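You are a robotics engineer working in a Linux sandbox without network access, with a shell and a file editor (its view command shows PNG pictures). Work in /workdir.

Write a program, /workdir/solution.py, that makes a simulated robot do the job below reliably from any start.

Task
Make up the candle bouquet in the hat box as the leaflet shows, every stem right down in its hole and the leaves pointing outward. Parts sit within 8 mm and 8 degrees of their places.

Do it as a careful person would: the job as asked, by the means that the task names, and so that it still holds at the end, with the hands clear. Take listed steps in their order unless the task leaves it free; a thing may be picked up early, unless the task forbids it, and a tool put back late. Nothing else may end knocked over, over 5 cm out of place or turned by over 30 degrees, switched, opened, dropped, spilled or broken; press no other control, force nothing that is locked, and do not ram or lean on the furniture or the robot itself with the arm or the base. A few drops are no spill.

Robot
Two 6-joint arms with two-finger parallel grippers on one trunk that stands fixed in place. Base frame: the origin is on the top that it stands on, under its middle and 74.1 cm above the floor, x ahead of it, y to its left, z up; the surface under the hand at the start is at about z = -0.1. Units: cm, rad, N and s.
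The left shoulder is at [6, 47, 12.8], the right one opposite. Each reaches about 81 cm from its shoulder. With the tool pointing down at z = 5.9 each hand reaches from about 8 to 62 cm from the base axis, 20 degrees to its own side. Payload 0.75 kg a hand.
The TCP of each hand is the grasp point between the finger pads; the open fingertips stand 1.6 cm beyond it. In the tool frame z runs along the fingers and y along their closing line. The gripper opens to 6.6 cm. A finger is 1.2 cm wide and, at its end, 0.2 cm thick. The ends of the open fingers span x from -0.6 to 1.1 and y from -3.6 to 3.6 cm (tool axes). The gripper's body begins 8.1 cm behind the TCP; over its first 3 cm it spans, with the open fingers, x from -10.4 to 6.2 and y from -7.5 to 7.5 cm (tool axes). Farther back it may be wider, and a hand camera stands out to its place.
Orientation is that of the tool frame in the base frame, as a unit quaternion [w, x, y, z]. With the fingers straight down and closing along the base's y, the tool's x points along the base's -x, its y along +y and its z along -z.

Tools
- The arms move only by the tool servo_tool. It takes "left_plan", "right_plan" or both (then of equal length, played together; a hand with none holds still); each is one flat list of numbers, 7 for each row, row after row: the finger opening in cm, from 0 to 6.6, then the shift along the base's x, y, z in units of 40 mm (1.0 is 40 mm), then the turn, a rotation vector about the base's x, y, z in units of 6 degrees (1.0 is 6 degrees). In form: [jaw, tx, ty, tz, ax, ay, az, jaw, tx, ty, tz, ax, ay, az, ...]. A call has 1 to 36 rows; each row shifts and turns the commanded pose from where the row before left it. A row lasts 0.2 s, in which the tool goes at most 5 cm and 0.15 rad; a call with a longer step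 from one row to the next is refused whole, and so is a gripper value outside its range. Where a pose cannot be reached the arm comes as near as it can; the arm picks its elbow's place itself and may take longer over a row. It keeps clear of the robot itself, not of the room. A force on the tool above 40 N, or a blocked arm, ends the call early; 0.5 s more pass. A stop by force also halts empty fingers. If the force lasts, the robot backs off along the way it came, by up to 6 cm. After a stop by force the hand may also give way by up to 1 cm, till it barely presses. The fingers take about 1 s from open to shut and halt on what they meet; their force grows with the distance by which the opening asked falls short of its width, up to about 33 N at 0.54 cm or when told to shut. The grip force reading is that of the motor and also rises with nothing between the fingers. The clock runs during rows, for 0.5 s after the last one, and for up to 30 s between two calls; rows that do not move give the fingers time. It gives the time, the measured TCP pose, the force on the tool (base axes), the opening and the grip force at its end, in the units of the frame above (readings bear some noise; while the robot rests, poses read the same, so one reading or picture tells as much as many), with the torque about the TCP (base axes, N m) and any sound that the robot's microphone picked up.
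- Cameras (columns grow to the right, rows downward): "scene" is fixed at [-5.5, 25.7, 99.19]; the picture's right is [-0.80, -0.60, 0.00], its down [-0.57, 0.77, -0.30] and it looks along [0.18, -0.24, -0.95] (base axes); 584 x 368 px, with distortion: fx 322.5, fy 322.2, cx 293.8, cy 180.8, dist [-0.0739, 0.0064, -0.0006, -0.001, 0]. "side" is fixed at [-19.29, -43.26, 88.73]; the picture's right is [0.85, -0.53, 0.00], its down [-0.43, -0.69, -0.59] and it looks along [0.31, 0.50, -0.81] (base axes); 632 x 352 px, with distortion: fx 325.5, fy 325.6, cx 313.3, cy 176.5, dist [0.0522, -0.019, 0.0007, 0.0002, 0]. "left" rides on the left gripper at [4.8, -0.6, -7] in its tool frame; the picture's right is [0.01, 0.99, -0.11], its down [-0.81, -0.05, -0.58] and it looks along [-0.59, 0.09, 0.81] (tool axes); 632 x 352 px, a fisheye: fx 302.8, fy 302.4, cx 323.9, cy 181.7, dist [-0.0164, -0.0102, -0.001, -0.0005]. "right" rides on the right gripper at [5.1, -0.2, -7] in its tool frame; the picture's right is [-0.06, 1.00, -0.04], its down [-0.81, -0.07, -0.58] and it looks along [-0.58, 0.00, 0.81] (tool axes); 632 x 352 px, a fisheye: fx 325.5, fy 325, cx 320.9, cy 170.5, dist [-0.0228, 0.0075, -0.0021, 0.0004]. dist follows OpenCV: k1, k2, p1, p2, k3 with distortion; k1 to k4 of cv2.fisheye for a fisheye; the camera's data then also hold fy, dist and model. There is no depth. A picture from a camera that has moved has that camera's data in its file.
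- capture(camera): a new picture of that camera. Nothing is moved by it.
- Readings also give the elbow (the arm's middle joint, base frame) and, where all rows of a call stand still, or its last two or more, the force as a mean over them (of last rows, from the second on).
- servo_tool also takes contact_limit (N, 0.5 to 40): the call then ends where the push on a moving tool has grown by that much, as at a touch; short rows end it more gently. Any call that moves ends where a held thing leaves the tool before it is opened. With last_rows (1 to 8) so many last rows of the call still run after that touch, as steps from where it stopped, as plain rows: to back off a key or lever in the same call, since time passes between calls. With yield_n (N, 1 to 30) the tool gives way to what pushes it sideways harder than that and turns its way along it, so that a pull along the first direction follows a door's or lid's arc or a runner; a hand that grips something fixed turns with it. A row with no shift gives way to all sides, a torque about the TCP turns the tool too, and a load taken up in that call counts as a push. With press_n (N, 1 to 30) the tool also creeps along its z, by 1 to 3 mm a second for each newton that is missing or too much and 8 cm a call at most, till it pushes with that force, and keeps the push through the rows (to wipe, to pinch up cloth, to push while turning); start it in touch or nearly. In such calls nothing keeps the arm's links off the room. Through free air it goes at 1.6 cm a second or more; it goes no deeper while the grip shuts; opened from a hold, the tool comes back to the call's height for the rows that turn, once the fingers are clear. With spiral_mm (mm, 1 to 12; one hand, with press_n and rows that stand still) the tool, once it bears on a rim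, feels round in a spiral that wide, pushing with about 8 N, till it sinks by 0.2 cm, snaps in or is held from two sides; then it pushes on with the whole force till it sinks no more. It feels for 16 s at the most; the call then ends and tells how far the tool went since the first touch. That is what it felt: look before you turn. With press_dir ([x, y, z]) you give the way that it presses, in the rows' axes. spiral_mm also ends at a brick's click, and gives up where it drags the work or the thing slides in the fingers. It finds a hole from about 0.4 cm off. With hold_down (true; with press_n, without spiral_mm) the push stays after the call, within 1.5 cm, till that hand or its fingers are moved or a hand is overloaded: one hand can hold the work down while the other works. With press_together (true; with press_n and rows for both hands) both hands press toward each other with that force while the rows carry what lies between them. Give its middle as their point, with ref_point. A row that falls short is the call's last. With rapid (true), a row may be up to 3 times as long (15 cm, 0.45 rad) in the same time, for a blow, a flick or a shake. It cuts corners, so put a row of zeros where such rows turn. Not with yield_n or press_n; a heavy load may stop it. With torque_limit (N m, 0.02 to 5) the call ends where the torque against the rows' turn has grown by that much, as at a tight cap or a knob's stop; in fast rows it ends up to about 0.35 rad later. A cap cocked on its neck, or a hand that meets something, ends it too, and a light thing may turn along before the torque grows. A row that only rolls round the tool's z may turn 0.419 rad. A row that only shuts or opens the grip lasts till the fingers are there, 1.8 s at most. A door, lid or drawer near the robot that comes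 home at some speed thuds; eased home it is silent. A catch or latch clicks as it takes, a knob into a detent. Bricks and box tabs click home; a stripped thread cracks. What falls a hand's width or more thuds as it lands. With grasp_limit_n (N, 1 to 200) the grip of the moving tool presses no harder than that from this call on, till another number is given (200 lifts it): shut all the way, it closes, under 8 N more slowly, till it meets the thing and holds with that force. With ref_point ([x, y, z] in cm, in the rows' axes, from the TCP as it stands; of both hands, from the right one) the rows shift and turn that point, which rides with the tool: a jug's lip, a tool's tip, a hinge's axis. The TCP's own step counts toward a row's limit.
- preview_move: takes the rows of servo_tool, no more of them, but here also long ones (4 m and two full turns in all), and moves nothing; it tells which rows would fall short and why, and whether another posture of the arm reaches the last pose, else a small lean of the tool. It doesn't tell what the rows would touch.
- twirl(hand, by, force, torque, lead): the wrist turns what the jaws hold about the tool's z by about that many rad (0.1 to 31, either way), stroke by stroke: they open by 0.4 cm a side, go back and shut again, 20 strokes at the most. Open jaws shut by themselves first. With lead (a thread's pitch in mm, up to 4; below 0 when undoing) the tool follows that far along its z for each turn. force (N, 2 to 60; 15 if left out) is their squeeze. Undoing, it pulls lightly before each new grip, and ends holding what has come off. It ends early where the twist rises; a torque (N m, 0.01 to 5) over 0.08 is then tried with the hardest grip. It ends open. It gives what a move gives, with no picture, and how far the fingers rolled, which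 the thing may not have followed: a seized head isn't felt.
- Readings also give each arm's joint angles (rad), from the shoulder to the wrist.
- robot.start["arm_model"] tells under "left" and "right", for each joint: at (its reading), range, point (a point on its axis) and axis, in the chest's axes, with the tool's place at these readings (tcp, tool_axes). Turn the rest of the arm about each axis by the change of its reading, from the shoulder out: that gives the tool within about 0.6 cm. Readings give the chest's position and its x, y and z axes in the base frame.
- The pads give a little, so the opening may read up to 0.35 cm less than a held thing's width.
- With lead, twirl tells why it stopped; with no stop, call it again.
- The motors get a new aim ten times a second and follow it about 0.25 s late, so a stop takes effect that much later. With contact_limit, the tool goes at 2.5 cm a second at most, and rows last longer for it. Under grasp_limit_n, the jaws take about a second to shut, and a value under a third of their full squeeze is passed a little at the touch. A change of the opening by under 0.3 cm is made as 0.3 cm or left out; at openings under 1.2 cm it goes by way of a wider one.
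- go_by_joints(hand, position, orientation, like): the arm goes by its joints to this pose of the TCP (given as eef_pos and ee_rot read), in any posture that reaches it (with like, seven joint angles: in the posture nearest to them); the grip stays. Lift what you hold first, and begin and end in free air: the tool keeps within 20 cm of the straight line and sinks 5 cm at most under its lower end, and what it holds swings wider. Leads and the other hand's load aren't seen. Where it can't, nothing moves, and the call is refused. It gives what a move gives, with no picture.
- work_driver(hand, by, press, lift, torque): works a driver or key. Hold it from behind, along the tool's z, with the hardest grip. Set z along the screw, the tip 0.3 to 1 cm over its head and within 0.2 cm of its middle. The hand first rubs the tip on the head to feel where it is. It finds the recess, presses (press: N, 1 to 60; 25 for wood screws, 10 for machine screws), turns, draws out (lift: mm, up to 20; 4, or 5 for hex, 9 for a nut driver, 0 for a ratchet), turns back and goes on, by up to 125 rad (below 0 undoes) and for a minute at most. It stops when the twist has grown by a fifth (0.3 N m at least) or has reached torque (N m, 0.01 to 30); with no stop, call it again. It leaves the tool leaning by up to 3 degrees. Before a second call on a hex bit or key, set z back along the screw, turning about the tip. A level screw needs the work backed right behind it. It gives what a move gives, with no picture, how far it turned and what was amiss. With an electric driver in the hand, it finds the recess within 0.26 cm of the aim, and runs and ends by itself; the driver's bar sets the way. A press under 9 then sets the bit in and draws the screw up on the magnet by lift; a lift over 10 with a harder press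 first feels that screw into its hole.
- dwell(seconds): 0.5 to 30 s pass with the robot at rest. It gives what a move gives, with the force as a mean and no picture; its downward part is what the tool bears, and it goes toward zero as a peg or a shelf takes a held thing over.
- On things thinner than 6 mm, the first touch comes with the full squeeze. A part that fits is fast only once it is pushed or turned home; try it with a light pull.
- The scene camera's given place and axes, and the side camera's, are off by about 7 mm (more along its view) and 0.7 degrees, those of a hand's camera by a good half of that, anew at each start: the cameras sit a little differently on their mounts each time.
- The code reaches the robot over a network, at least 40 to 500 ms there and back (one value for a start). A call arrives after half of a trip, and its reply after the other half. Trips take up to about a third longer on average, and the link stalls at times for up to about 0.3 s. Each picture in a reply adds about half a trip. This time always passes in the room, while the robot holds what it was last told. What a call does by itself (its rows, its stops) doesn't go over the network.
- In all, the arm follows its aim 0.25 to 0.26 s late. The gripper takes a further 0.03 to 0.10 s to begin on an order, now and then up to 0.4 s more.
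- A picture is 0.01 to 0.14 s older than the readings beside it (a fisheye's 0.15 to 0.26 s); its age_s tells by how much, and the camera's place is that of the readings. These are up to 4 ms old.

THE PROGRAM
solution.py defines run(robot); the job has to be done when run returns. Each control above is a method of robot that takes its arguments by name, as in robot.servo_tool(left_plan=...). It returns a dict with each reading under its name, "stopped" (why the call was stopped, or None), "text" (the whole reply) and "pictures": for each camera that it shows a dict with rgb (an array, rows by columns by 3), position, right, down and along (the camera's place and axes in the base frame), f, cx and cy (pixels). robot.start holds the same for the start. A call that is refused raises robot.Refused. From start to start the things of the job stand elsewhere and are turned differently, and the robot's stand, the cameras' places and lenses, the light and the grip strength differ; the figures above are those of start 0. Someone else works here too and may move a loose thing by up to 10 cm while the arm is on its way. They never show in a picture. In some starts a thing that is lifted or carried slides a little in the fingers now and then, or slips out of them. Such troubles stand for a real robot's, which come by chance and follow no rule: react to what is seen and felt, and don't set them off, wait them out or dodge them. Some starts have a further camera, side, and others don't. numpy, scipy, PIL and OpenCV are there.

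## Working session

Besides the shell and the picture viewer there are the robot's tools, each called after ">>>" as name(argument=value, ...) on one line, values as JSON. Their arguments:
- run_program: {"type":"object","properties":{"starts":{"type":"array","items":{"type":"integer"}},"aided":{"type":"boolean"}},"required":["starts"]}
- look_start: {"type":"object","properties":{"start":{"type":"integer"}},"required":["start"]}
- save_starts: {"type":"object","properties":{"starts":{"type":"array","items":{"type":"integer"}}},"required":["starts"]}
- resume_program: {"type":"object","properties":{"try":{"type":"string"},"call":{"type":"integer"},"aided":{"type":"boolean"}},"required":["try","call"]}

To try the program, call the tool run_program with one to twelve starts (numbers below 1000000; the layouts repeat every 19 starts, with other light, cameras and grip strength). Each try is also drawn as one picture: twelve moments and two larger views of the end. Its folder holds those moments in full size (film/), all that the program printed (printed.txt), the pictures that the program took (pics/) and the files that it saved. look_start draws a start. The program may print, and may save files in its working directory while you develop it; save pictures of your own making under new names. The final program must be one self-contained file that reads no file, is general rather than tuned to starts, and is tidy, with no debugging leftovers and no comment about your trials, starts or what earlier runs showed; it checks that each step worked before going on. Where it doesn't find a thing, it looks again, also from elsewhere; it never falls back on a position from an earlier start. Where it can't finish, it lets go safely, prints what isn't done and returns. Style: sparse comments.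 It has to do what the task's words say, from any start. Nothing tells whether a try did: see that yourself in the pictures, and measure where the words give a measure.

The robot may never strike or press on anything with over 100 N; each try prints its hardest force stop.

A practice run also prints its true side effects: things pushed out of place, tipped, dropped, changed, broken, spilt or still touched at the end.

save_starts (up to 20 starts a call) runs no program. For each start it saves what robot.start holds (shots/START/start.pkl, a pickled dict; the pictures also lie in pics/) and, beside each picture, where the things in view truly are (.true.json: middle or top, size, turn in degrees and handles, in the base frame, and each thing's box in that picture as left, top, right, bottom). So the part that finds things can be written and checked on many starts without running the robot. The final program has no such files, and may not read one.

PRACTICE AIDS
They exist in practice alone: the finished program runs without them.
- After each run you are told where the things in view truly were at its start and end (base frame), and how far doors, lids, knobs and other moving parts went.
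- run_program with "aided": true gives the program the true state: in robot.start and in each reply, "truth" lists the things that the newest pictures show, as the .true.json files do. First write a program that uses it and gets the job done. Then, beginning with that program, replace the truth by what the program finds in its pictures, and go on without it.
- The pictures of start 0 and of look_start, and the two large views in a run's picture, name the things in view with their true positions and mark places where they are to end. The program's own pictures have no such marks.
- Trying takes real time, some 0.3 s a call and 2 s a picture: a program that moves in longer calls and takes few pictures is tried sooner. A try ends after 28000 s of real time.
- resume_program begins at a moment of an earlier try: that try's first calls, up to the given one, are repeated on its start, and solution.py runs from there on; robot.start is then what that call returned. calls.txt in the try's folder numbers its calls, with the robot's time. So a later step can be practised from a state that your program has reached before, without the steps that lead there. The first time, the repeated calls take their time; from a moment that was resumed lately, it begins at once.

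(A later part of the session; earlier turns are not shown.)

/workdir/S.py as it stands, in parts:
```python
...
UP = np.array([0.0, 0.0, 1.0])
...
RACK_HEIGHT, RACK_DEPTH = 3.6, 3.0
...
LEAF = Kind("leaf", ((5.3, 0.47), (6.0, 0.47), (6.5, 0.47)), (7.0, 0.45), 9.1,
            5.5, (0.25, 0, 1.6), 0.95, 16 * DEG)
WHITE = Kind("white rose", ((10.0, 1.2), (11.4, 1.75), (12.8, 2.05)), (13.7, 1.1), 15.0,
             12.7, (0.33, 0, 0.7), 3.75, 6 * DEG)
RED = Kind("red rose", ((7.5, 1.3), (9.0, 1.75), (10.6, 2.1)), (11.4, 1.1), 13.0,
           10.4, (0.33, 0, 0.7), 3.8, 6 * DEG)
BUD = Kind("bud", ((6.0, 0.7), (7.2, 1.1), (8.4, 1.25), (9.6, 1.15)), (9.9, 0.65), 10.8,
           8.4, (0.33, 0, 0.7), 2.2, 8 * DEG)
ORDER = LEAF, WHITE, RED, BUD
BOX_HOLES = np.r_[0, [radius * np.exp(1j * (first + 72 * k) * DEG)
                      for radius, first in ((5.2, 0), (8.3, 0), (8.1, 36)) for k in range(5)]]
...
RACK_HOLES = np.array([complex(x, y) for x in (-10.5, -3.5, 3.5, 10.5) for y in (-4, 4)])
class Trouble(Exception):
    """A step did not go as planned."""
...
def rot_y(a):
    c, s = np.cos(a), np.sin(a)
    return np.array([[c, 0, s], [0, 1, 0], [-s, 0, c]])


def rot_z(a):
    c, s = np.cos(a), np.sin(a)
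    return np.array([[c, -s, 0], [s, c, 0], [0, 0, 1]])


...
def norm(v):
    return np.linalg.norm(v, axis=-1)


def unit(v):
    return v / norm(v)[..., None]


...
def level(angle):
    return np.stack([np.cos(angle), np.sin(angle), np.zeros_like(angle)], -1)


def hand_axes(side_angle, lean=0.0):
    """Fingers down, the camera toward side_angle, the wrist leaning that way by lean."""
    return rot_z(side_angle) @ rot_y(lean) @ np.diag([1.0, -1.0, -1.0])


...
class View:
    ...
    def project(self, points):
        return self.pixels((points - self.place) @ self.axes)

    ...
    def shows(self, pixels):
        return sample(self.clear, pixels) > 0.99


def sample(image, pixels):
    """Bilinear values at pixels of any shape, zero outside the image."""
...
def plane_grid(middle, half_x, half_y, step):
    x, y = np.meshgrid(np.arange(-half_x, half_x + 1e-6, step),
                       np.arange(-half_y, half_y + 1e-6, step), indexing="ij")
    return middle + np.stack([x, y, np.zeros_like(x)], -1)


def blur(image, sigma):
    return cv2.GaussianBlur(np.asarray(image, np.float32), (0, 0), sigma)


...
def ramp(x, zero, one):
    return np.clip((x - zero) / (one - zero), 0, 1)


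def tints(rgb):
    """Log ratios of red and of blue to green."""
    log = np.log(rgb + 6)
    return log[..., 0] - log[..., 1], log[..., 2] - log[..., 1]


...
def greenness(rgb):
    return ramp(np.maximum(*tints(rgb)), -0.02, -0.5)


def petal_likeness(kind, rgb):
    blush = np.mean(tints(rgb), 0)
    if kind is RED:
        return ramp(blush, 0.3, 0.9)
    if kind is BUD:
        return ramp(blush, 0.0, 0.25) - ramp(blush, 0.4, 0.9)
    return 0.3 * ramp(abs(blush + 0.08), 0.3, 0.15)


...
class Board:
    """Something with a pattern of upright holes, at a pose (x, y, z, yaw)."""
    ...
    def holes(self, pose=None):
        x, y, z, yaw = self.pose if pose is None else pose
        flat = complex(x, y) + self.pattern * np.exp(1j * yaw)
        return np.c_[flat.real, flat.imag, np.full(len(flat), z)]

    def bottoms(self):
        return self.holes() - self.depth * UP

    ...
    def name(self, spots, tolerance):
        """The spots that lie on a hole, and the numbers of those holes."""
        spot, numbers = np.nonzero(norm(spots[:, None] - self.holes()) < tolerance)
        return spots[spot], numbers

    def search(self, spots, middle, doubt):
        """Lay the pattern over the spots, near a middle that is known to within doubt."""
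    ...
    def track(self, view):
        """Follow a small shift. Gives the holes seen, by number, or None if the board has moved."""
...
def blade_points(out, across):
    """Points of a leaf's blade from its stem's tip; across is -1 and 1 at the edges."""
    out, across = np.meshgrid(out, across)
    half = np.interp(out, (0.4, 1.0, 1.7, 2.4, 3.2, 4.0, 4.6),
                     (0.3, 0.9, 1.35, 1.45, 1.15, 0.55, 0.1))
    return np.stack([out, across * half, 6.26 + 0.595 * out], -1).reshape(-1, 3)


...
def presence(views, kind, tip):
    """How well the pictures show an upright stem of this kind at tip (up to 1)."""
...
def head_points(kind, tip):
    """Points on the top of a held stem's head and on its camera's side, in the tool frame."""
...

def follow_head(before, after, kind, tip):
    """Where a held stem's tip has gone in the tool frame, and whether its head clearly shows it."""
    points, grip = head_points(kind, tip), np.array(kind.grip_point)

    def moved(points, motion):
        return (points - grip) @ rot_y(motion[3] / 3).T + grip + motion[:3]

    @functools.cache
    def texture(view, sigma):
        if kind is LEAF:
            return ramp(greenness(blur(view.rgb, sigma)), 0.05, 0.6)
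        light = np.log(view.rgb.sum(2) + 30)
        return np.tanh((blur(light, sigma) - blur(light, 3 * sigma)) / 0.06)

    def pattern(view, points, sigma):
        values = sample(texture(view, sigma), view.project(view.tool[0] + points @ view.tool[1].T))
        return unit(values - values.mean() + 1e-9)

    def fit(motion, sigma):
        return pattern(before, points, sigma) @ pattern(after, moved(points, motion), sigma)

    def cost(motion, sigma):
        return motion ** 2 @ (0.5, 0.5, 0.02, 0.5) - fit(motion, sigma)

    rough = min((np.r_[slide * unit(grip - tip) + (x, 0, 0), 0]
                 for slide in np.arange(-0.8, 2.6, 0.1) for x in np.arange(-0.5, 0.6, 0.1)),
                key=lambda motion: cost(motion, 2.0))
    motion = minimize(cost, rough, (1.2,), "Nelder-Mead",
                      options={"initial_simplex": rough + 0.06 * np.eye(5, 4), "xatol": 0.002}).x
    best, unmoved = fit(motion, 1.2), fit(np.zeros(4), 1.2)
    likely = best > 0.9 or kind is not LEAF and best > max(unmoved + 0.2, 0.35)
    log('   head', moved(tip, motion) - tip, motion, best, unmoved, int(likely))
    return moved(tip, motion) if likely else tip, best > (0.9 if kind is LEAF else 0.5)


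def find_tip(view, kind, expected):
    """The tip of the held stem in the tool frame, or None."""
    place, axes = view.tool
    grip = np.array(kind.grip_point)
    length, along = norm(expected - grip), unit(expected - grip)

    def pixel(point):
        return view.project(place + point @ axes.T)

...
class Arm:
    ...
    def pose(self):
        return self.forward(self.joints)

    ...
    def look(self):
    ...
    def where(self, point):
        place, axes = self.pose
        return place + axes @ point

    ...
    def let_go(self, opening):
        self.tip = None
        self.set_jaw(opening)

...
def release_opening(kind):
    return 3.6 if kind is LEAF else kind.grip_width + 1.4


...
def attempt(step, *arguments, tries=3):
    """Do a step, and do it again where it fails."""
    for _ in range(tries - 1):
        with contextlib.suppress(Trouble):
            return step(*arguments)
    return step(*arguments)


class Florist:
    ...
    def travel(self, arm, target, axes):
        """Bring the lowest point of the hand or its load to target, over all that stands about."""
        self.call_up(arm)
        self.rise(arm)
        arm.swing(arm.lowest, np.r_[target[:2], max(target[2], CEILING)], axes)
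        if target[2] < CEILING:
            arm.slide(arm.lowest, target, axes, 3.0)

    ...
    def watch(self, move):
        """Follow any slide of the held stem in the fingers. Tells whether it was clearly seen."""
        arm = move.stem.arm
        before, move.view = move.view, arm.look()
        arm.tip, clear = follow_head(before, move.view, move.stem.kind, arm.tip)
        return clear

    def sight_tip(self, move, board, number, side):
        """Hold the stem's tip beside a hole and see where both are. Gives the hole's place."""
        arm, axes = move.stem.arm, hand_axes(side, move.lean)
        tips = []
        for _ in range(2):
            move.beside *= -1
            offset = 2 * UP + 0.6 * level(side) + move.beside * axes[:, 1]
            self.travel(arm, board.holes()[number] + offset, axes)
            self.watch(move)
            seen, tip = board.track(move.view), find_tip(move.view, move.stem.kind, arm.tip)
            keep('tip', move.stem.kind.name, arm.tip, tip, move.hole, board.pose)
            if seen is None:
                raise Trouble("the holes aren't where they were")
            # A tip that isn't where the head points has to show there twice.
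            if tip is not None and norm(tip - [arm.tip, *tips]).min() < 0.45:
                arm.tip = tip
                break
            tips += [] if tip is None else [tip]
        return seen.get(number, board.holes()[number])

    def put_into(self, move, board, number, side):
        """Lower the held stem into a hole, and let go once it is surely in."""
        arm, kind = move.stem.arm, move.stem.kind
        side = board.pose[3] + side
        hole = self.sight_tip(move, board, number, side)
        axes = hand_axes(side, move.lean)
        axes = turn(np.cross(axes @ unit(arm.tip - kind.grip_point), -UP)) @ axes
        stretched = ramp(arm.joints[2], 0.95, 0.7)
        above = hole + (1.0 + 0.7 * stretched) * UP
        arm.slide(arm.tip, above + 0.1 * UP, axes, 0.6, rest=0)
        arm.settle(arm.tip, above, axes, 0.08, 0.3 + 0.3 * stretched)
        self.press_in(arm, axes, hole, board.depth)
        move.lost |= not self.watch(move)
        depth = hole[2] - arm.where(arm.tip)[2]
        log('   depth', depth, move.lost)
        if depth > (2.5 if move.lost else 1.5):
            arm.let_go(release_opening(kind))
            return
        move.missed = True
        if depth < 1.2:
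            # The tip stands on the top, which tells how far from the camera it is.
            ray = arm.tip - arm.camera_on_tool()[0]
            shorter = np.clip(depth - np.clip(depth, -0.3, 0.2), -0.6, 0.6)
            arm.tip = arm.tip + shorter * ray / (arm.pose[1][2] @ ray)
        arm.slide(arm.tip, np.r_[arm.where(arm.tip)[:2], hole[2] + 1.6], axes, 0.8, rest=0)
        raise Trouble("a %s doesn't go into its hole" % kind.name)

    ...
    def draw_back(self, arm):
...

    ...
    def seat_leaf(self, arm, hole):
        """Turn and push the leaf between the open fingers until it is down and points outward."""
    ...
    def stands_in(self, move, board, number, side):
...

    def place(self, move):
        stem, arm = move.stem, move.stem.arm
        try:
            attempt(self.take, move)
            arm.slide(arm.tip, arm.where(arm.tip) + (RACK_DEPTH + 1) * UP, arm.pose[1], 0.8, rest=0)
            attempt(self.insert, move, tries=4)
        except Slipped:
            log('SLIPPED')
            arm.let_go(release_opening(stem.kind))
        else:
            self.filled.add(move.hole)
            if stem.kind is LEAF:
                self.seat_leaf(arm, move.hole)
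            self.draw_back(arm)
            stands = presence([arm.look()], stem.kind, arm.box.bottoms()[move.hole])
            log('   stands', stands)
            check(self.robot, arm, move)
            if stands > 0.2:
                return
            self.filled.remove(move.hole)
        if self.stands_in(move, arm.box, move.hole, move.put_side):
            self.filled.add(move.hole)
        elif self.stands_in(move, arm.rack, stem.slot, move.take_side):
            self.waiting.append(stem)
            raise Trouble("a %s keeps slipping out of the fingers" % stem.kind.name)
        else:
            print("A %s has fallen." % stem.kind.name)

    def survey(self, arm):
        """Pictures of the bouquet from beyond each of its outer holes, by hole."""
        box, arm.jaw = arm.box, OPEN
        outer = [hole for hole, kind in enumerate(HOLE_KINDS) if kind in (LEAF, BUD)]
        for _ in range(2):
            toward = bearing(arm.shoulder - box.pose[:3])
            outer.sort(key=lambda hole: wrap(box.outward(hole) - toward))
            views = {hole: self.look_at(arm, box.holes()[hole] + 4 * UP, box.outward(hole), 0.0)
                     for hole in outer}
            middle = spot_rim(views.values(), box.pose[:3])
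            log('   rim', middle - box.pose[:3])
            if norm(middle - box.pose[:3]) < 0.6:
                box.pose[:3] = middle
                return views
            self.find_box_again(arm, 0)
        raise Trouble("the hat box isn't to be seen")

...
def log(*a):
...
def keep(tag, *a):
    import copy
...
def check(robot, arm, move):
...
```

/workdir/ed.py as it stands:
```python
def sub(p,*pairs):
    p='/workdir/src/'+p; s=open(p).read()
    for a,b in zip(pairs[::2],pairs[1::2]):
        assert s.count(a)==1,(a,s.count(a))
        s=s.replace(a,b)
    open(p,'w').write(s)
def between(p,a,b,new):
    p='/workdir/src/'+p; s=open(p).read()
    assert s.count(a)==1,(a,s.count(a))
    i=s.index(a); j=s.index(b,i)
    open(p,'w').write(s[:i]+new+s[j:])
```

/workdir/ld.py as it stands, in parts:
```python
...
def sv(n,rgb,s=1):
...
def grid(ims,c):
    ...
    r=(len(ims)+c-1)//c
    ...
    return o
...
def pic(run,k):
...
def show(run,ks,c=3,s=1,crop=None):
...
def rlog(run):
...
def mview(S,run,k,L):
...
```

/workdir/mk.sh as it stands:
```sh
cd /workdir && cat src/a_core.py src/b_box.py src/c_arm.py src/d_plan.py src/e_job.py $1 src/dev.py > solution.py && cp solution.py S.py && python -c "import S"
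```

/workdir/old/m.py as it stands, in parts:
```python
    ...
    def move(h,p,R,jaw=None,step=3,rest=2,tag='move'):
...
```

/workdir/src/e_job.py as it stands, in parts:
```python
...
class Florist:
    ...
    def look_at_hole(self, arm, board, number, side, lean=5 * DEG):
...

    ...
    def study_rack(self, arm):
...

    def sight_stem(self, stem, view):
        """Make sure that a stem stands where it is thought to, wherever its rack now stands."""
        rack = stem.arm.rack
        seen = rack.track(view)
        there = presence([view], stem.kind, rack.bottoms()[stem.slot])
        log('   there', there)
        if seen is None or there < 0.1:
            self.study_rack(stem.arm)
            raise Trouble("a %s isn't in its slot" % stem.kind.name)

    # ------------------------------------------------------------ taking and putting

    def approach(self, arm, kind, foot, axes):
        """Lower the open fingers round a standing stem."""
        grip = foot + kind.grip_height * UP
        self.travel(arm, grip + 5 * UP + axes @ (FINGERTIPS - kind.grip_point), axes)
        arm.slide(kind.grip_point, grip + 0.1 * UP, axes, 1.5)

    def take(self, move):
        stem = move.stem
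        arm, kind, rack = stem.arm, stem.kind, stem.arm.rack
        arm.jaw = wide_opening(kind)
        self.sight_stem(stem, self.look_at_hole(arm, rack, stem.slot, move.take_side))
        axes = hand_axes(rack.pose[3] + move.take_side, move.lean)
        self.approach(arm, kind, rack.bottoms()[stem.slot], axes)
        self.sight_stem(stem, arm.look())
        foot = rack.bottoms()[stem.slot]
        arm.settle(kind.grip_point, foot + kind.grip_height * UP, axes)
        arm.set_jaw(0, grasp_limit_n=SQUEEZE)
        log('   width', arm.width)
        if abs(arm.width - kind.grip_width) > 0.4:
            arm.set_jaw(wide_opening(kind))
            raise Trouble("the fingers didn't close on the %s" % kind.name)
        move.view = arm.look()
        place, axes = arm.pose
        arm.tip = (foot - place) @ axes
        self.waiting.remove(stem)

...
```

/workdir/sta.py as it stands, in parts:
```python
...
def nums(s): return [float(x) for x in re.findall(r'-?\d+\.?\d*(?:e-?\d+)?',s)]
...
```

View /workdir/runs/024_start1998/film.png

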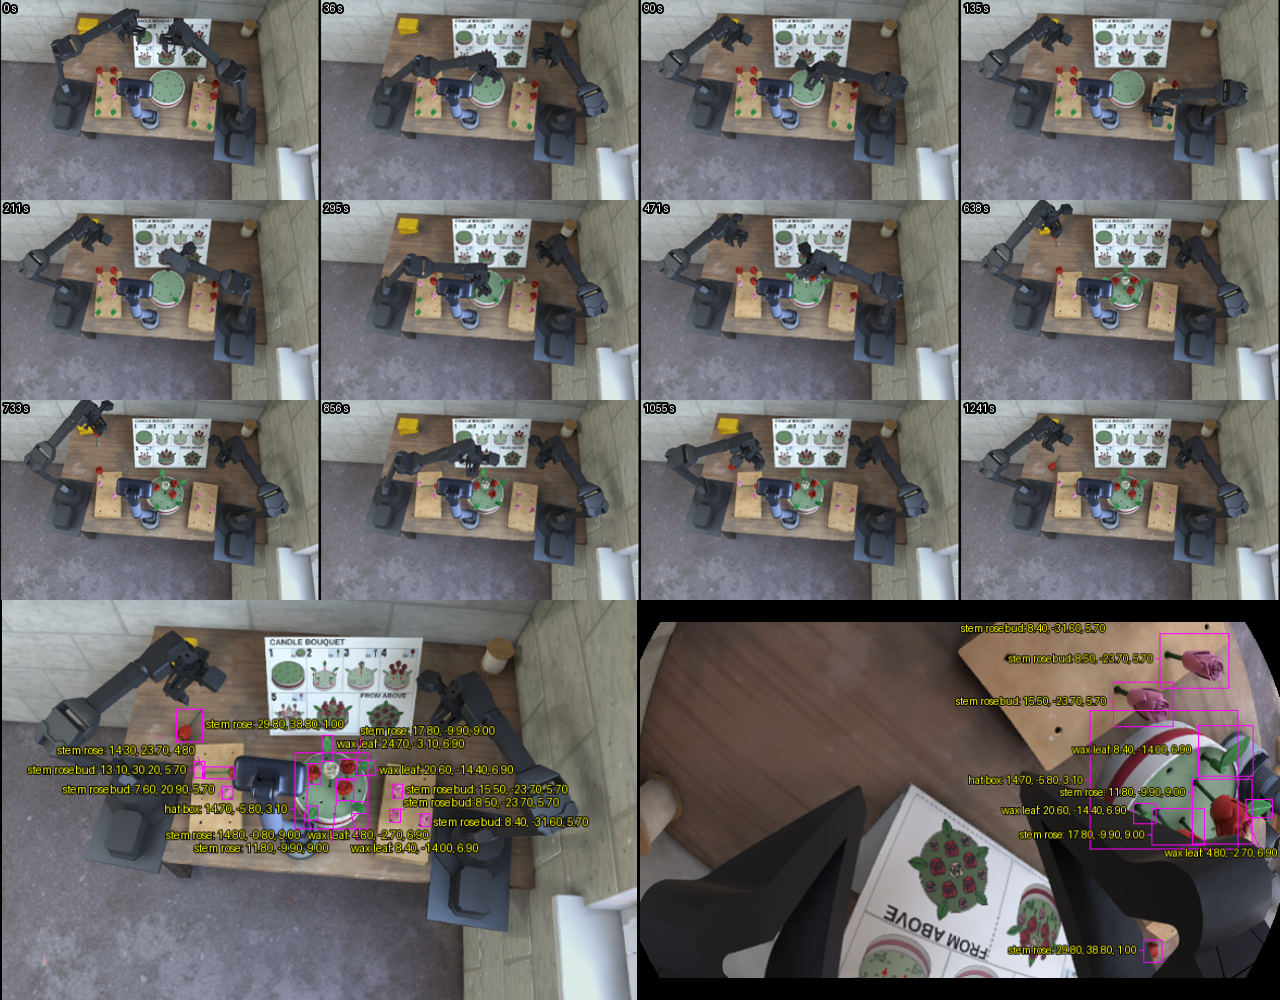

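```bash
cd /workdir && python -c "
from ld import *
show('024_start1998',[10,103,110,25],2)"; cat > tc2.py <<'E'
import S,sys
from S import *
from ld import *
R=[r[5:] for a in sys.argv[1:] for r in sorted(glob.glob(f'runs/{a}*'))]
out=[];names=[]
for run in R:
    L=rlog(run); stock=[w[0] for t in L['txt'] if 'stock' in t for w in t.split()[3:]]
    for j,t in enumerate([t for t in L['obj'] if t[0]=='cal'][:2]):
        side,err,bp,rp=t[2][:4]
        k=[r[0] for r in L['views'] if r[1]==side and r[0]<=t[1]]
        v=mview(S,run,k[-6],L); px=v.project(plane_grid(bp[:3],6,6,.5)); c=np.median(sample(v.rgb,px[v.shows(px)]),0); r,b=tints(c)
        g=np.exp([-.2-r,0,-.2-b]).astype(np.float32); vs=[mview(S,run,q,L) for q in k[-5:]]
        row=[]
        for kind in (RED,BUD,WHITE,LEAF):
            cs=[]
            for slot,tip in enumerate(Board(RACK_HOLES,3,None,rp).bottoms()):
                if stock[8*j+slot]!=kind.name[0]: continue
                h,rad=max(kind.head,key=lambda q:q[1])
                for v in vs:
                    P=plane_grid(tip+h*UP,rad/2,rad/2,rad/8) if kind is not LEAF else tip+blade_points(np.linspace(1.5,3.5,9),np.linspace(-.5,.5,9))@rot_z(rp[3]+np.pi).T
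                    px=v.project(P); sh=v.shows(px)
                    if sh.mean()>.7: cs.append(sample(blur(v.rgb*g,1),px[sh]))
            if not cs: row+=[np.nan]*3; continue
            cs=np.vstack(cs); row+=[*np.median(tints(cs),1),np.median(cs.max(1))]
        out.append(row+[np.percentile(v.rgb,8)]); names.append(run+side[0])
O=np.array(out)
for i in list(np.argsort(O[:,0]+O[:,1])[[0,1,2,3,4,-2,-1]]): print(names[i],O[i])
for p in (0,5,50,95,100): print(p,np.nanpercentile(O,p,0))
E
python tc2.py 015 016 017 020 024
```

```text
024_start1998l [  1.    -0.22 114.53   0.5    0.15 153.73    nan    nan    nan  -0.65  -0.55 147.25  29.  ]
016_start16r [  1.12  -0.11  94.32   0.49   0.07 113.71   0.01  -0.16 124.26  -0.62  -0.45 127.93  19.  ]
024_start1997l [  1.15  -0.07 126.31   0.52   0.26 148.03    nan    nan    nan  -0.59  -0.59 119.11  28.  ]
024_start1998r [  1.13  -0.05  85.79   0.52   0.24 122.82  -0.02  -0.16 108.76  -0.72  -0.55 119.57  25.  ]
016_start16l [  1.17  -0.09 120.72   0.49   0.08 154.38    nan    nan    nan  -0.68  -0.56 133.18  27.  ]
017_start31r [  1.98   0.75 111.31   0.68   0.18 111.97   0.06  -0.18 120.01  -0.61  -0.57 101.04  23.  ]
016_start15r [  1.86   0.95 124.16   0.5    0.23 146.73   0.03  -0.12 150.48  -0.59  -0.42 135.43  26.  ]
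0 [  1.    -0.22  83.24   0.42   0.01 110.    -0.02  -0.21  95.33  -0.72  -0.84  95.53  18.  ]
5 [  1.15  -0.11  91.28   0.44   0.1  112.21  -0.02  -0.2  106.2   -0.72  -0.71 103.85  19.95]
50 [  1.41   0.28 114.7    0.53   0.21 143.95   0.03  -0.15 123.27  -0.61  -0.56 119.98  26.  ]
95 [  1.81   0.75 147.     0.63   0.3  172.37   0.08  -0.1  150.81  -0.52  -0.42 144.09  31.  ]
100 [  1.98   0.95 161.56   0.68   0.37 188.32   0.1   -0.09 160.92  -0.5   -0.36 148.52  34.  ]
```

View /workdir/v/a.png

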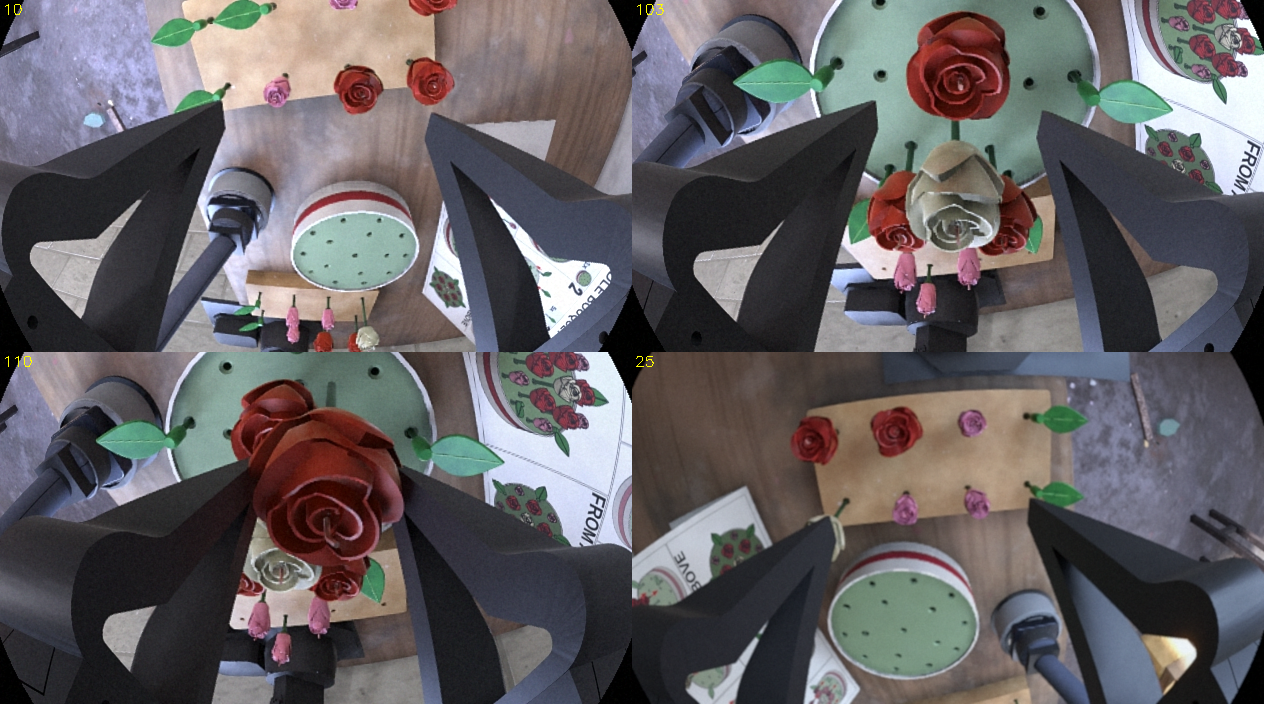

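```bash
cd /workdir && awk '/MOVE/{c++} c==2' runs/024_start1998/log.txt | cut -c1-130 | grep -v "there\|rim"; python -c "
from ld import *
show('024_start1998',[40,42,43,44,46,47],3,1,(120,0,520,260))"
```

```text
[86 p37] MOVE leaf right slot 0 hole 10 cost 10.86 [  26.     19.93 -160.  ]
[89 p38]    track 3 [0 1 2] [-0.04 -0.09] 0.15
[93 p39]    track 2 [0 1] [ 0.02 -0.03] 0.1
[93 p39]       settle [-0.05 -0.11 -0.07] 0.17
[94 p39]       settle [ 0.01 -0.11  0.02] 0.21
[95 p39]       settle [-0.04 -0.05  0.06] 0.22
[96 p39]    width 0.94
[102 p41]    track 6 [14  5 10  1 15  6] [-0.01 -0.03] 0.07
[105 p42]    head [0.33 0.11 0.76] [0.22 0.11 0.82 0.07] 0.63 -0.04 0
[105 p42]    track 3 [14 10 15] [0.01 0.03] 0.06
[105 p42]    tip 0.57 [ 0.48  0.19 -0.27] [294.46  55.83]
[109 p43]    head [-0.11  0.    0.3 ] [-0.23  0.    0.36  0.07] 1.0 0.42 1
[109 p43]    track 2 [10 15] [-0.02 -0.01] 0.03
[109 p43]    tip 0.54 [ 0.58  0.17 -0.3 ] [294.03  55.06]
[110 p43]       settle [0.22 0.2  0.1 ] 0.5
[111 p43]       settle [0.04 0.15 0.13] 0.67
[112 p43]       settle [-0.08 -0.01  0.01] 0.61
[113 p43]    in 0.6 [0.43 0.15 0.07] [ 0.6  4.1 16.4]
[114 p44]    head [-0.05 -0.06 -1.05] [-0.09 -0.06 -1.03  0.02] 0.98 0.34 1
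[114 p44]    depth -1.01 False
[115 p44] RETRY a leaf doesn't go into its hole
[118 p45]    track 6 [14  5 10  1 15  6] [-0.   -0.02] 0.05
[121 p46]    head [-0.04  0.04  0.01] [-0.03  0.04  0.01 -0.01] 0.99 0.92 1
[121 p46]    track 2 [10 15] [0.01 0.02] 0.03
[121 p46]    tip 0.52 [-0.1  -0.06  0.06] [292.45  63.53]
[122 p46]       settle [ 0.07 -0.08  0.18] 0.22
[123 p46]       settle [ 0.07 -0.05  0.17] 0.13
[124 p46]       settle [0.11 0.15 0.07] 0.59
[125 p46]       settle [ 0.12  0.21 -0.08] 0.79
[126 p46]       settle [ 0.04  0.12 -0.14] 0.82
[127 p46]       settle [-0.09 -0.08 -0.07] 0.77
[128 p46]       settle [-0.06 -0.13  0.02] 0.71
[130 p46]    in 0.6 [ 0.04 -0.07 -0.55] [-0.9  1.1  1.4]
[131 p46]    in 1.2 [ 0.02 -0.05 -1.17] [1.2 1.4 2.5]
[132 p46]    in 2.0 [ 0.04 -0.   -1.92] [0.2 1.8 5.9]
[133 p46]    in 3.4 [ 0.09  0.15 -3.16] [-2.4  4.6 16.2]
[134 p47]    head [ 0.02  0.   -0.13] [ 0.03  0.   -0.14 -0.01] 0.94 0.93 1
[134 p47]    depth 3.05 False
[136 p48]    blade 7.0 0.8 0.1
[136 p48]       settle [-0.04 -0.13 -0.01] 0.0
[137 p48]       settle [0.17 0.13 0.45] 0.45
[138 p48]       settle [0.1  0.28 0.27] 0.86
[139 p48]       settle [0.05 0.17 0.18] 0.8
[140 p48]       settle [ 0.01 -0.02  0.  ] 0.88
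[144 p49]    blade -1.5 0.75 0.1
[146 p50]    stands 0.79
```

View /workdir/v/a.png

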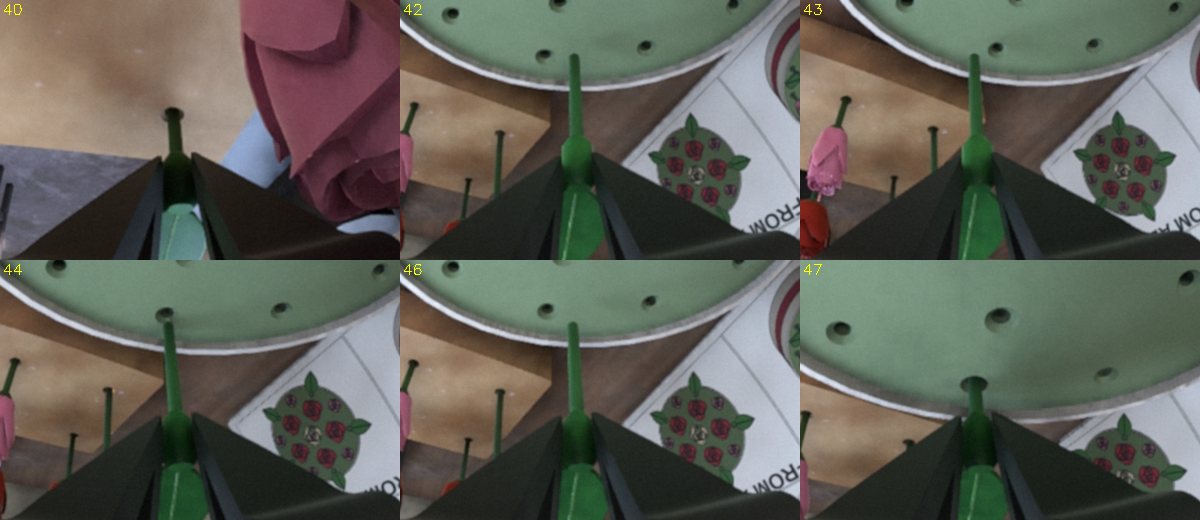

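```bash
cd /workdir && cat > tn.py <<'E'
import sys,glob,numpy as np
from sta import nums
np.set_printoptions(suppress=True,precision=2,linewidth=200)
rows=[]
for r in [r for a in sys.argv[1:] for r in sorted(glob.glob(f'runs/{a}*'))]:
    cur=None
    for t in open(r+'/log.txt'):
        if not t.startswith('['): continue
        h,b=t.split(']',1); w=b.split(); n=nums(b)
        if w[0]=='MOVE': cur=[r[5:],h,w[2],n[3],n[4]] if w[1]=='leaf' else None
        if cur and w[0]=='width': wd=n[0]
        if cur and w[0]=='tip' and len(n)>5: rows.append(cur+[n[1],wd]); cur=None
for lean in sorted({r[3] for r in rows}):
    d=np.array([r[5] for r in rows if r[3]==lean]); print(lean,len(d),np.sort(d) if len(d)<16 else np.percentile(d,(0,5,25,50,75,95,100)))
print([r for r in rows if abs(r[5])>.2])
E
python tn.py 017 019 020 024
```

```text
14.0 8 [-0.05  0.    0.02  0.03  0.04  0.08  0.08  0.22]
16.0 109 [-0.15 -0.07 -0.02  0.02  0.07  0.13  0.25]
18.0 9 [-0.07 -0.06  0.    0.02  0.05  0.06  0.06  0.07  0.14]
20.0 17 [-0.18 -0.1  -0.01  0.02  0.04  0.08  0.1 ]
22.0 15 [-0.1  -0.02 -0.02 -0.02 -0.01 -0.   -0.   -0.    0.01  0.03  0.03  0.05  0.08  0.13  0.24]
24.0 10 [-0.2  -0.1  -0.06 -0.04  0.    0.01  0.06  0.08  0.11  0.12]
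26.0 5 [-0.04 -0.02 -0.02  0.02  0.48]
28.0 4 [-0.09 -0.09 -0.07 -0.01]
32.0 3 [-0.13 -0.04 -0.02]
[['017_start31', '[186 p57', 'left', 22.0, -19.61, 0.24, 0.96], ['017_start32', '[116 p41', 'left', 16.0, 0.78, 0.21, 0.97], ['017_start32', '[154 p50', 'left', 16.0, 0.28, 0.22, 0.97], ['017_start46', '[153 p51', 'left', 14.0, -5.17, 0.22, 0.99], ['019_start32', '[204 p71', 'left', 16.0, -0.1, 0.25, 0.97], ['024_start1998', '[86 p37', 'right', 26.0, 19.93, 0.48, 0.94]]
```

```bash
cd /workdir && python - <<'E'
from ed import *
between('a_core.py','def petal_likeness','    return 0.3 * ramp','''def petal_likeness(kind, rgb):
    red, blue = tints(rgb)
    scarlet = ramp(np.minimum(red, red - blue), 0.45, 0.8)
    if kind is RED:
        return scarlet
    if kind is BUD:
        return ramp(red + blue, 0.05, 0.45) * (1 - scarlet)
''')
sub('a_core.py','return 0.3 * ramp(abs(blush + 0.08), 0.3, 0.15)','return 0.6 * ramp(red, -0.2, -0.08) * ramp(red, 0.35, 0.2)')
between('b_box.py','def follow_head','def find_tip','''def follow_head(before, after, kind, tip):
    """The tip of a held stem after any slide along it, and whether its head clearly shows that."""
    points, grip = head_points(kind, tip), np.array(kind.grip_point)
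    up = unit(grip - tip)

    @functools.cache
    def texture(view, sigma):
        if kind is LEAF:
            return ramp(greenness(blur(view.rgb, sigma)), 0.05, 0.6)
        light = np.log(view.rgb.sum(2) + 30)
        return np.tanh((blur(light, sigma) - blur(light, 3 * sigma)) / 0.06)

    def pattern(view, points, sigma):
        values = sample(texture(view, sigma), view.project(view.tool[0] + points @ view.tool[1].T))
        return unit(values - values.mean() + 1e-9)

    def fit(motion, sigma):
        moved = (points - grip) @ rot_y(motion[3] / 3).T + grip + motion[:3]
        return pattern(before, points, sigma) @ pattern(after, moved, sigma)

    def cost(motion, sigma):
        return motion ** 2 @ (0.5, 0.5, 0.02, 0.5) - fit(motion, sigma)

    rough = min((np.r_[slide * up + (x, 0, 0), 0]
                 for slide in np.arange(-0.8, 2.6, 0.1) for x in np.arange(-0.5, 0.6, 0.1)),
                key=lambda motion: cost(motion, 2.0))
    motion = minimize(cost, rough, (1.2,), "Nelder-Mead",
                      options={"initial_simplex": rough + 0.06 * np.eye(5, 4), "xatol": 0.002}).x
    best, unmoved = fit(motion, 1.2), fit(np.zeros(4), 1.2)
    log('   head', (motion[:3] @ up) * up, motion, best, unmoved, int(best > 0.9 or kind is not LEAF and best > max(unmoved + 0.2, 0.35)))
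    if best > 0.9 or kind is not LEAF and best > max(unmoved + 0.2, 0.35):
        tip = tip + (motion[:3] @ up) * up
    return tip, best > (0.9 if kind is LEAF else 0.5)


''')
between('e_job.py','    def sight_tip(','    def put_into(','''    def sight_tip(self, move, board, number, side):
        """Hold the stem's tip beside a hole and see where both are. Gives the hole's place."""
        arm, kind, axes = move.stem.arm, move.stem.kind, hand_axes(side, move.lean)
        tips = []
        for _ in range(2):
            move.beside *= -1
            offset = 2 * UP + 0.6 * level(side) + move.beside * axes[:, 1]
            self.travel(arm, board.holes()[number] + offset, axes)
            self.watch(move)
            seen, tip = board.track(move.view), find_tip(move.view, kind, arm.tip)
            keep('tip', move.stem.kind.name, arm.tip, tip, move.hole, board.pose)
            if seen is None:
                raise Trouble("the holes aren't where they were")
            if tip is None:
                continue
            # A flower's tip is faint: far from where it should be, it has to show there twice.
            if kind is LEAF or norm(tip - [arm.tip, *tips]).min() < 0.45:
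                arm.tip = tip
                break
            tips.append(tip)
        return seen.get(number, board.holes()[number])

''')
between('e_job.py','    def place(self, move):','    def survey(','''    def place(self, move):
        stem, arm = move.stem, move.stem.arm
        try:
            attempt(self.take, move)
            arm.slide(arm.tip, arm.where(arm.tip) + (RACK_DEPTH + 1) * UP, arm.pose[1], 0.8, rest=0)
            attempt(self.insert, move, tries=4)
        except Slipped:
            log('SLIPPED')
            arm.let_go(release_opening(stem.kind))
            if self.stands_in(move, arm.rack, stem.slot, move.take_side):
                self.waiting.append(stem)
                raise Trouble("a %s keeps slipping out of the fingers" % stem.kind.name) from None
        self.filled.add(move.hole)
        if stem.kind is LEAF:
            self.seat_leaf(arm, move.hole)
        self.draw_back(arm)
        stands = presence([arm.look()], stem.kind, arm.box.bottoms()[move.hole])
        log('   stands', stands)
        check(self.robot, arm, move)
        if stands < 0.2 and not self.stands_in(move, arm.box, move.hole, move.put_side):
            print("A %s isn't to be seen in its hole." % stem.kind.name)

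''')
E
sh mk.sh; cat > tc3.py <<'E'
import S,sys
from S import *
from ld import *
from sta import nums
from multiprocessing import Pool
K={k.name[0]:k for k in ORDER}
def one(run):
    L=rlog(run); G={}; RP={}; out=[]
    for t in [t for t in L['obj'] if t[0]=='cal']:
        side,err,bp,rp=t[2][:4]
        k=[r[0] for r in L['views'] if r[1]==side and r[0]<=t[1]]
        v=mview(S,run,k[-6],L); px=v.project(plane_grid(bp[:3],6,6,.5)); r,b=tints(np.median(sample(v.rgb,px[v.shows(px)]),0))
        G[side]=np.exp([-.2-r,0,-.2-b]).astype(np.float32); RP[side]=rp,k[-5:]
    def V(k):
        v=mview(S,run,k,L); v.rgb=v.rgb*G[v.side]; return v
    stock=[w[0] for t in L['txt'] if 'stock' in t for w in t.split()[3:]]
    for j,side in enumerate(('left','right')):
        vs=[V(k) for k in RP[side][1]]
        for slot,tip in enumerate(Board(RACK_HOLES,3,None,RP[side][0]).bottoms()):
            for kind in ORDER: out.append(('stock '+stock[8*j+slot]+' as',kind.name[0],presence(vs,kind,tip),run,slot))
    for x in L['txt']:
        if not x.startswith('['): continue
        k=int(x.split('p')[1].split(']')[0]); b=x.split(']',1)[1]; w=b.split(); n=nums(b)
        if w[0]=='MOVE': kind=K[w[1][0]]; slot,hole=int(n[0]),int(n[1])
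        if w[0]=='FAILED': break
        if w[0]=='there' and kind is not LEAF: v=V(k); out.append(('there',kind.name[0],presence([v],kind,Board(RACK_HOLES,3,None,RP[v.side][0]).bottoms()[slot]),run,k))
        if w[0]=='there' and kind is LEAF: out.append(('there','l',n[0],run,k))
        if w[0]=='stands':
            bp=[t for t in L['obj'] if t[0]=='tip' and t[1]<k][-1][2][4]
            out.append(('stands',kind.name[0],presence([V(k)],kind,Board(BOX_HOLES,3.4,None,bp).bottoms()[hole]),run,k))
    return out
if __name__=='__main__':
    R=sum(Pool(2).map(one,[r[5:] for a in sys.argv[1:] for r in sorted(glob.glob(f'runs/{a}*'))]),[])
    for key in sorted({r[:2] for r in R}):
        q=[r for r in R if r[:2]==key]; print(*key,len(q),np.percentile([r[2] for r in q],(0,5,50,95,100)),min(q,key=lambda r:r[2])[3:])
E
time python tc3.py 020 024
```

```text
stands b 111 [0.77 0.94 1.   1.   1.  ] ('020_start1007', 148)
stands l 120 [0.65 0.67 0.78 0.85 0.87] ('024_start1999', 70)
stands r 118 [0.8  0.91 0.97 1.   1.  ] ('024_start2006', 117)
stands w 24 [0.59 0.6  0.6  0.6  0.6 ] ('024_start2013', 76)
stock b as b 120 [0.55 0.86 0.99 1.   1.  ] ('020_start1024', 2)
stock b as l 120 [0.   0.   0.01 0.06 0.08] ('020_start1011', 5)
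stock b as r 120 [0.   0.   0.   0.01 0.03] ('020_start1008', 3)
stock b as w 120 [0.29 0.33 0.52 0.57 0.58] ('020_start1014', 2)
stock l as b 120 [0.   0.   0.   0.   0.08] ('020_start1007', 0)
stock l as l 120 [0.53 0.57 0.7  0.75 0.76] ('024_start1999', 0)
stock l as r 120 [0. 0. 0. 0. 0.] ('020_start1007', 0)
stock l as w 120 [0.24 0.36 0.56 0.6  0.6 ] ('020_start1022', 3)
stock r as b 120 [0.   0.   0.   0.02 0.05] ('020_start1007', 6)
stock r as l 120 [0.   0.   0.01 0.04 0.09] ('024_start2007', 4)
stock r as r 120 [0.91 0.93 0.98 1.   1.  ] ('024_start2006', 6)
stock r as w 120 [0.   0.01 0.03 0.09 0.13] ('020_start1015', 6)
stock w as b 24 [0.   0.   0.   0.   0.01] ('020_start1007', 4)
stock w as l 24 [0.   0.   0.01 0.07 0.1 ] ('020_start1007', 4)
stock w as r 24 [0. 0. 0. 0. 0.] ('020_start1007', 4)
stock w as w 24 [0.6 0.6 0.6 0.6 0.6] ('020_start1022', 7)
there b 224 [0.64 0.78 1.   1.   1.  ] ('020_start1024', 123)
there l 240 [0.18 0.45 0.7  0.77 0.82] ('020_start1007', 39)
there r 238 [0.87 0.94 0.99 1.   1.  ] ('024_start2011', 78)
there w 48 [0.6 0.6 0.6 0.6 0.6] ('024_start2013', 71)
real	0m27.100s
user	0m47.292s
sys	0m3.338s
```

```bash
cd /workdir && for r in runs/020* runs/024* runs/017*; do awk -v r=${r#runs/} '/MOVE/{l=($4=="leaf");c=0} /there/{c++; if(l && $4<0.45) print r,$2,c,$4}' $r/log.txt; done | sort -k4 -n | head -14;  python -c "
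from ld import *
ims=[pic(r,k)['rgb'] for r,k in (('020_start1007',38),('020_start1007',39),('020_start1007',44),('020_start1024',11))]
sv('a',grid(ims,2))"
```

```text
017_start23 p37] 2 0.16
017_start46 p38] 2 0.17
020_start1007 p39] 2 0.18
017_start31 p38] 2 0.2
024_start1999 p39] 2 0.21
017_start38 p37] 2 0.22
017_start20 p37] 2 0.23
024_start1998 p39] 2 0.25
020_start1024 p39] 2 0.26
020_start1010 p39] 2 0.29
020_start1015 p39] 2 0.29
017_start18 p38] 2 0.31
017_start17 p37] 2 0.32
024_start2007 p39] 2 0.33
```

View /workdir/v/a.png

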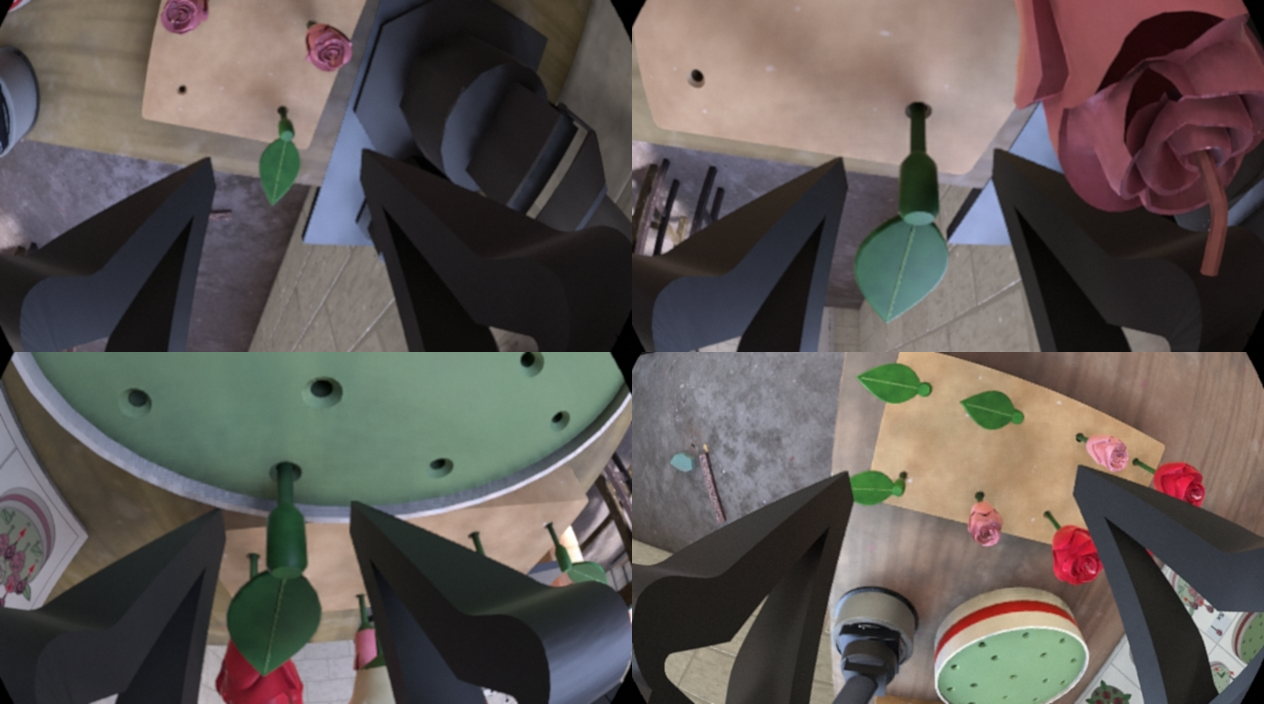

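```bash
cd /workdir && python - <<'E'
from ed import *
between('e_job.py','    def sight_stem(','    # ------------------------------------------------------------ taking','''    def sight_stem(self, move):
        """Make sure from above that a stem stands in its slot."""
        stem, rack = move.stem, move.stem.arm.rack
        view = self.look_at_hole(stem.arm, rack, stem.slot, move.take_side)
        log('   there', presence([view], stem.kind, rack.bottoms()[stem.slot]))
        if rack.track(view) is None or presence([view], stem.kind, rack.bottoms()[stem.slot]) < 0.1:
            self.study_rack(stem.arm)
            raise Trouble("a %s isn't in its slot" % stem.kind.name)

''')
sub('e_job.py','''        self.sight_stem(stem, self.look_at_hole(arm, rack, stem.slot, move.take_side))
''','''        self.sight_stem(move)
''','''        self.sight_stem(stem, arm.look())
''','''        if rack.track(arm.look()) is None:
            raise Trouble("the rack doesn't stay in its place")
''')
E
sh mk.sh; cat > tm.py <<'E'
import sys,glob,numpy as np,re,collections
from sta import nums
np.set_printoptions(suppress=True,precision=2,linewidth=200)
D=collections.defaultdict(list)
for r in [r for a in sys.argv[1:] for r in sorted(glob.glob(f'runs/{a}*'))]:
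    kind='-'; ns=0
    for t in open(r+'/log.txt'):
        if not t.startswith('['): continue
        h,b=t.split(']',1); w=b.split(); n=nums(b); tag=r[5:]+h.split()[1]
        if w[0] in('FAILED','REFIND'): break
        if w[0]=='settle': ns+=1; last=n
        elif ns: D['settle n'].append((ns,tag)); D['settle xy'].append((np.hypot(*last[:2]),tag)); ns=0
        if w[0]=='MOVE': kind=w[1][0]
        if w[0]=='fit' and kind=='-': D['fit worst'].append((n[-1],tag)); p=int(h.split('p')[1]); (p not in (14,29)) and D['fit n'].append((n[0],tag))
        if w[0]=='rack': D['rack share'].append((n[4]/n[5],tag)); D['rack n'].append((n[4],tag)); D['rack distinct'].append((n[6],tag))
        if w[0]=='track':
            m=len(nums(re.search(r'\[(.*?)\]',b).group(1))); D['track unnamed'].append((n[0]-m,tag)); n[0] and D['track share'].append((m/n[0],tag))
            if m: D['track shift'].append((np.hypot(*n[-3:-1]),tag))
        if w[0]=='width': D['width '+kind].append((n[0],tag))
        if w[0] in('there','stands'): D[w[0]+' '+kind].append((n[0],tag))
        if w[0]=='depth': D['depth '+kind].append((n[0],tag))
        if w[0]=='blade': D['blade fit'].append((n[1],tag))
        if w[0]=='SURVEY': D['survey angle'].append((n[2],tag))
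        if w[0]=='FINAL': D['final'].append((min(n),tag))
        if w[0]=='rim' and '[' not in b: D['rim'].append((n[0],tag))
        if w[0]=='in': D['force'].append((np.linalg.norm(n[4:7]),tag))
for k,v in sorted(D.items()): print(k.ljust(14),len(v),np.percentile([x[0] for x in v],(0,1,5,50,95,99,100)),min(v)[1],max(v)[1])
E
python tm.py 020 024
```

```text
blade fit      188 [0.49 0.51 0.58 0.79 0.86 0.87 0.87] 024_start1999p36 024_start2009p47
depth b        113 [-0.06  0.33  3.22  3.36  3.48  3.54  3.55] 024_start2008p129 020_start1007p133
depth l        121 [-1.01  1.63  3.05  3.33  3.51  3.57  3.64] 024_start1998p44 020_start1009p35
depth r        119 [-0.89  2.62  3.06  3.3   3.4   3.44  3.49] 024_start1998p111 020_start1014p108
depth w        24 [2.27 2.39 2.83 3.33 3.46 3.57 3.6 ] 024_start2006p81 020_start1016p78
final          22 [0.3 0.3 0.3 0.3 0.3 0.3 0.3] 020_start1007p158 024_start2013p156
fit n          432 [ 8.  9.  9. 13. 16. 16. 16.] 024_start2005p4 024_start2013p3
fit worst      480 [0.11 0.15 0.19 0.37 0.63 0.77 1.28] 024_start2013p17 020_start1010p14
force          1534 [ 0.61  1.34  1.85  3.42 11.99 15.34 17.94] 020_start1012p95 024_start2011p88
rack distinct  48 [8. 8. 8. 8. 8. 8. 8.] 020_start1007p14 024_start2013p29
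rack n         48 [21.   21.94 23.   26.   28.65 29.   29.  ] 020_start1022p14 024_start2011p29
rack share     48 [0.86 0.87 0.92 0.98 1.   1.   1.  ] 020_start1015p29 024_start2013p14
rim            379 [0.   0.   0.   0.14 0.32 1.52 9.22] 020_start1008p146 020_start1009p68
settle n       820 [1.   1.   1.   2.   6.05 7.   7.  ] 020_start1007p115 024_start2013p74
settle xy      820 [0.   0.01 0.02 0.06 0.09 0.13 0.39] 020_start1015p100 024_start2008p52
stands b       111 [0.7  0.81 0.85 0.98 1.   1.   1.  ] 020_start1022p152 024_start2013p118
stands l       120 [0.6  0.64 0.66 0.78 0.84 0.86 0.87] 020_start1007p47 024_start2009p48
stands r       118 [0.16 0.35 0.43 0.8  0.98 0.99 1.  ] 024_start1998p103 020_start1022p116
stands w       24 [0.3 0.3 0.3 0.3 0.3 0.3 0.3] 020_start1007p78 024_start2013p76
survey angle   110 [-7.   -6.46 -4.28  1.    5.27  7.    8.  ] 020_start1016p159 024_start2006p163
there b        224 [0.77 0.81 0.89 0.99 1.   1.   1.  ] 020_start1022p146 024_start2013p141
there l        240 [0.18 0.25 0.45 0.7  0.77 0.8  0.82] 020_start1007p39 024_start2011p47
there r        238 [0.13 0.14 0.4  0.83 0.99 1.   1.  ] 024_start1998p107 024_start2011p106
there w        48 [0.3 0.3 0.3 0.3 0.3 0.3 0.3] 020_start1007p72 024_start2013p71
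track share    1498 [0.   0.75 1.   1.   1.   1.   1.  ] 024_start1998p114 024_start2013p99
track shift    1497 [0.   0.01 0.01 0.06 0.16 0.22 0.32] 020_start1007p101 020_start1010p94
track unnamed  1519 [0. 0. 0. 0. 0. 1. 3.] 020_start1007p100 024_start1998p114
width b        112 [2.11 2.11 2.11 2.16 2.2  2.23 2.23] 020_start1007p122 024_start1009p122
width l        120 [0.94 0.94 0.94 0.97 0.99 0.99 1.01] 020_start1014p39 024_start1009p31
width r        119 [3.67 3.67 3.68 3.78 3.85 3.89 3.89] 020_start1010p95 024_start1009p94
width w        24 [3.65 3.66 3.71 3.75 3.84 3.85 3.85] 020_start1016p74 024_start2003p73
```

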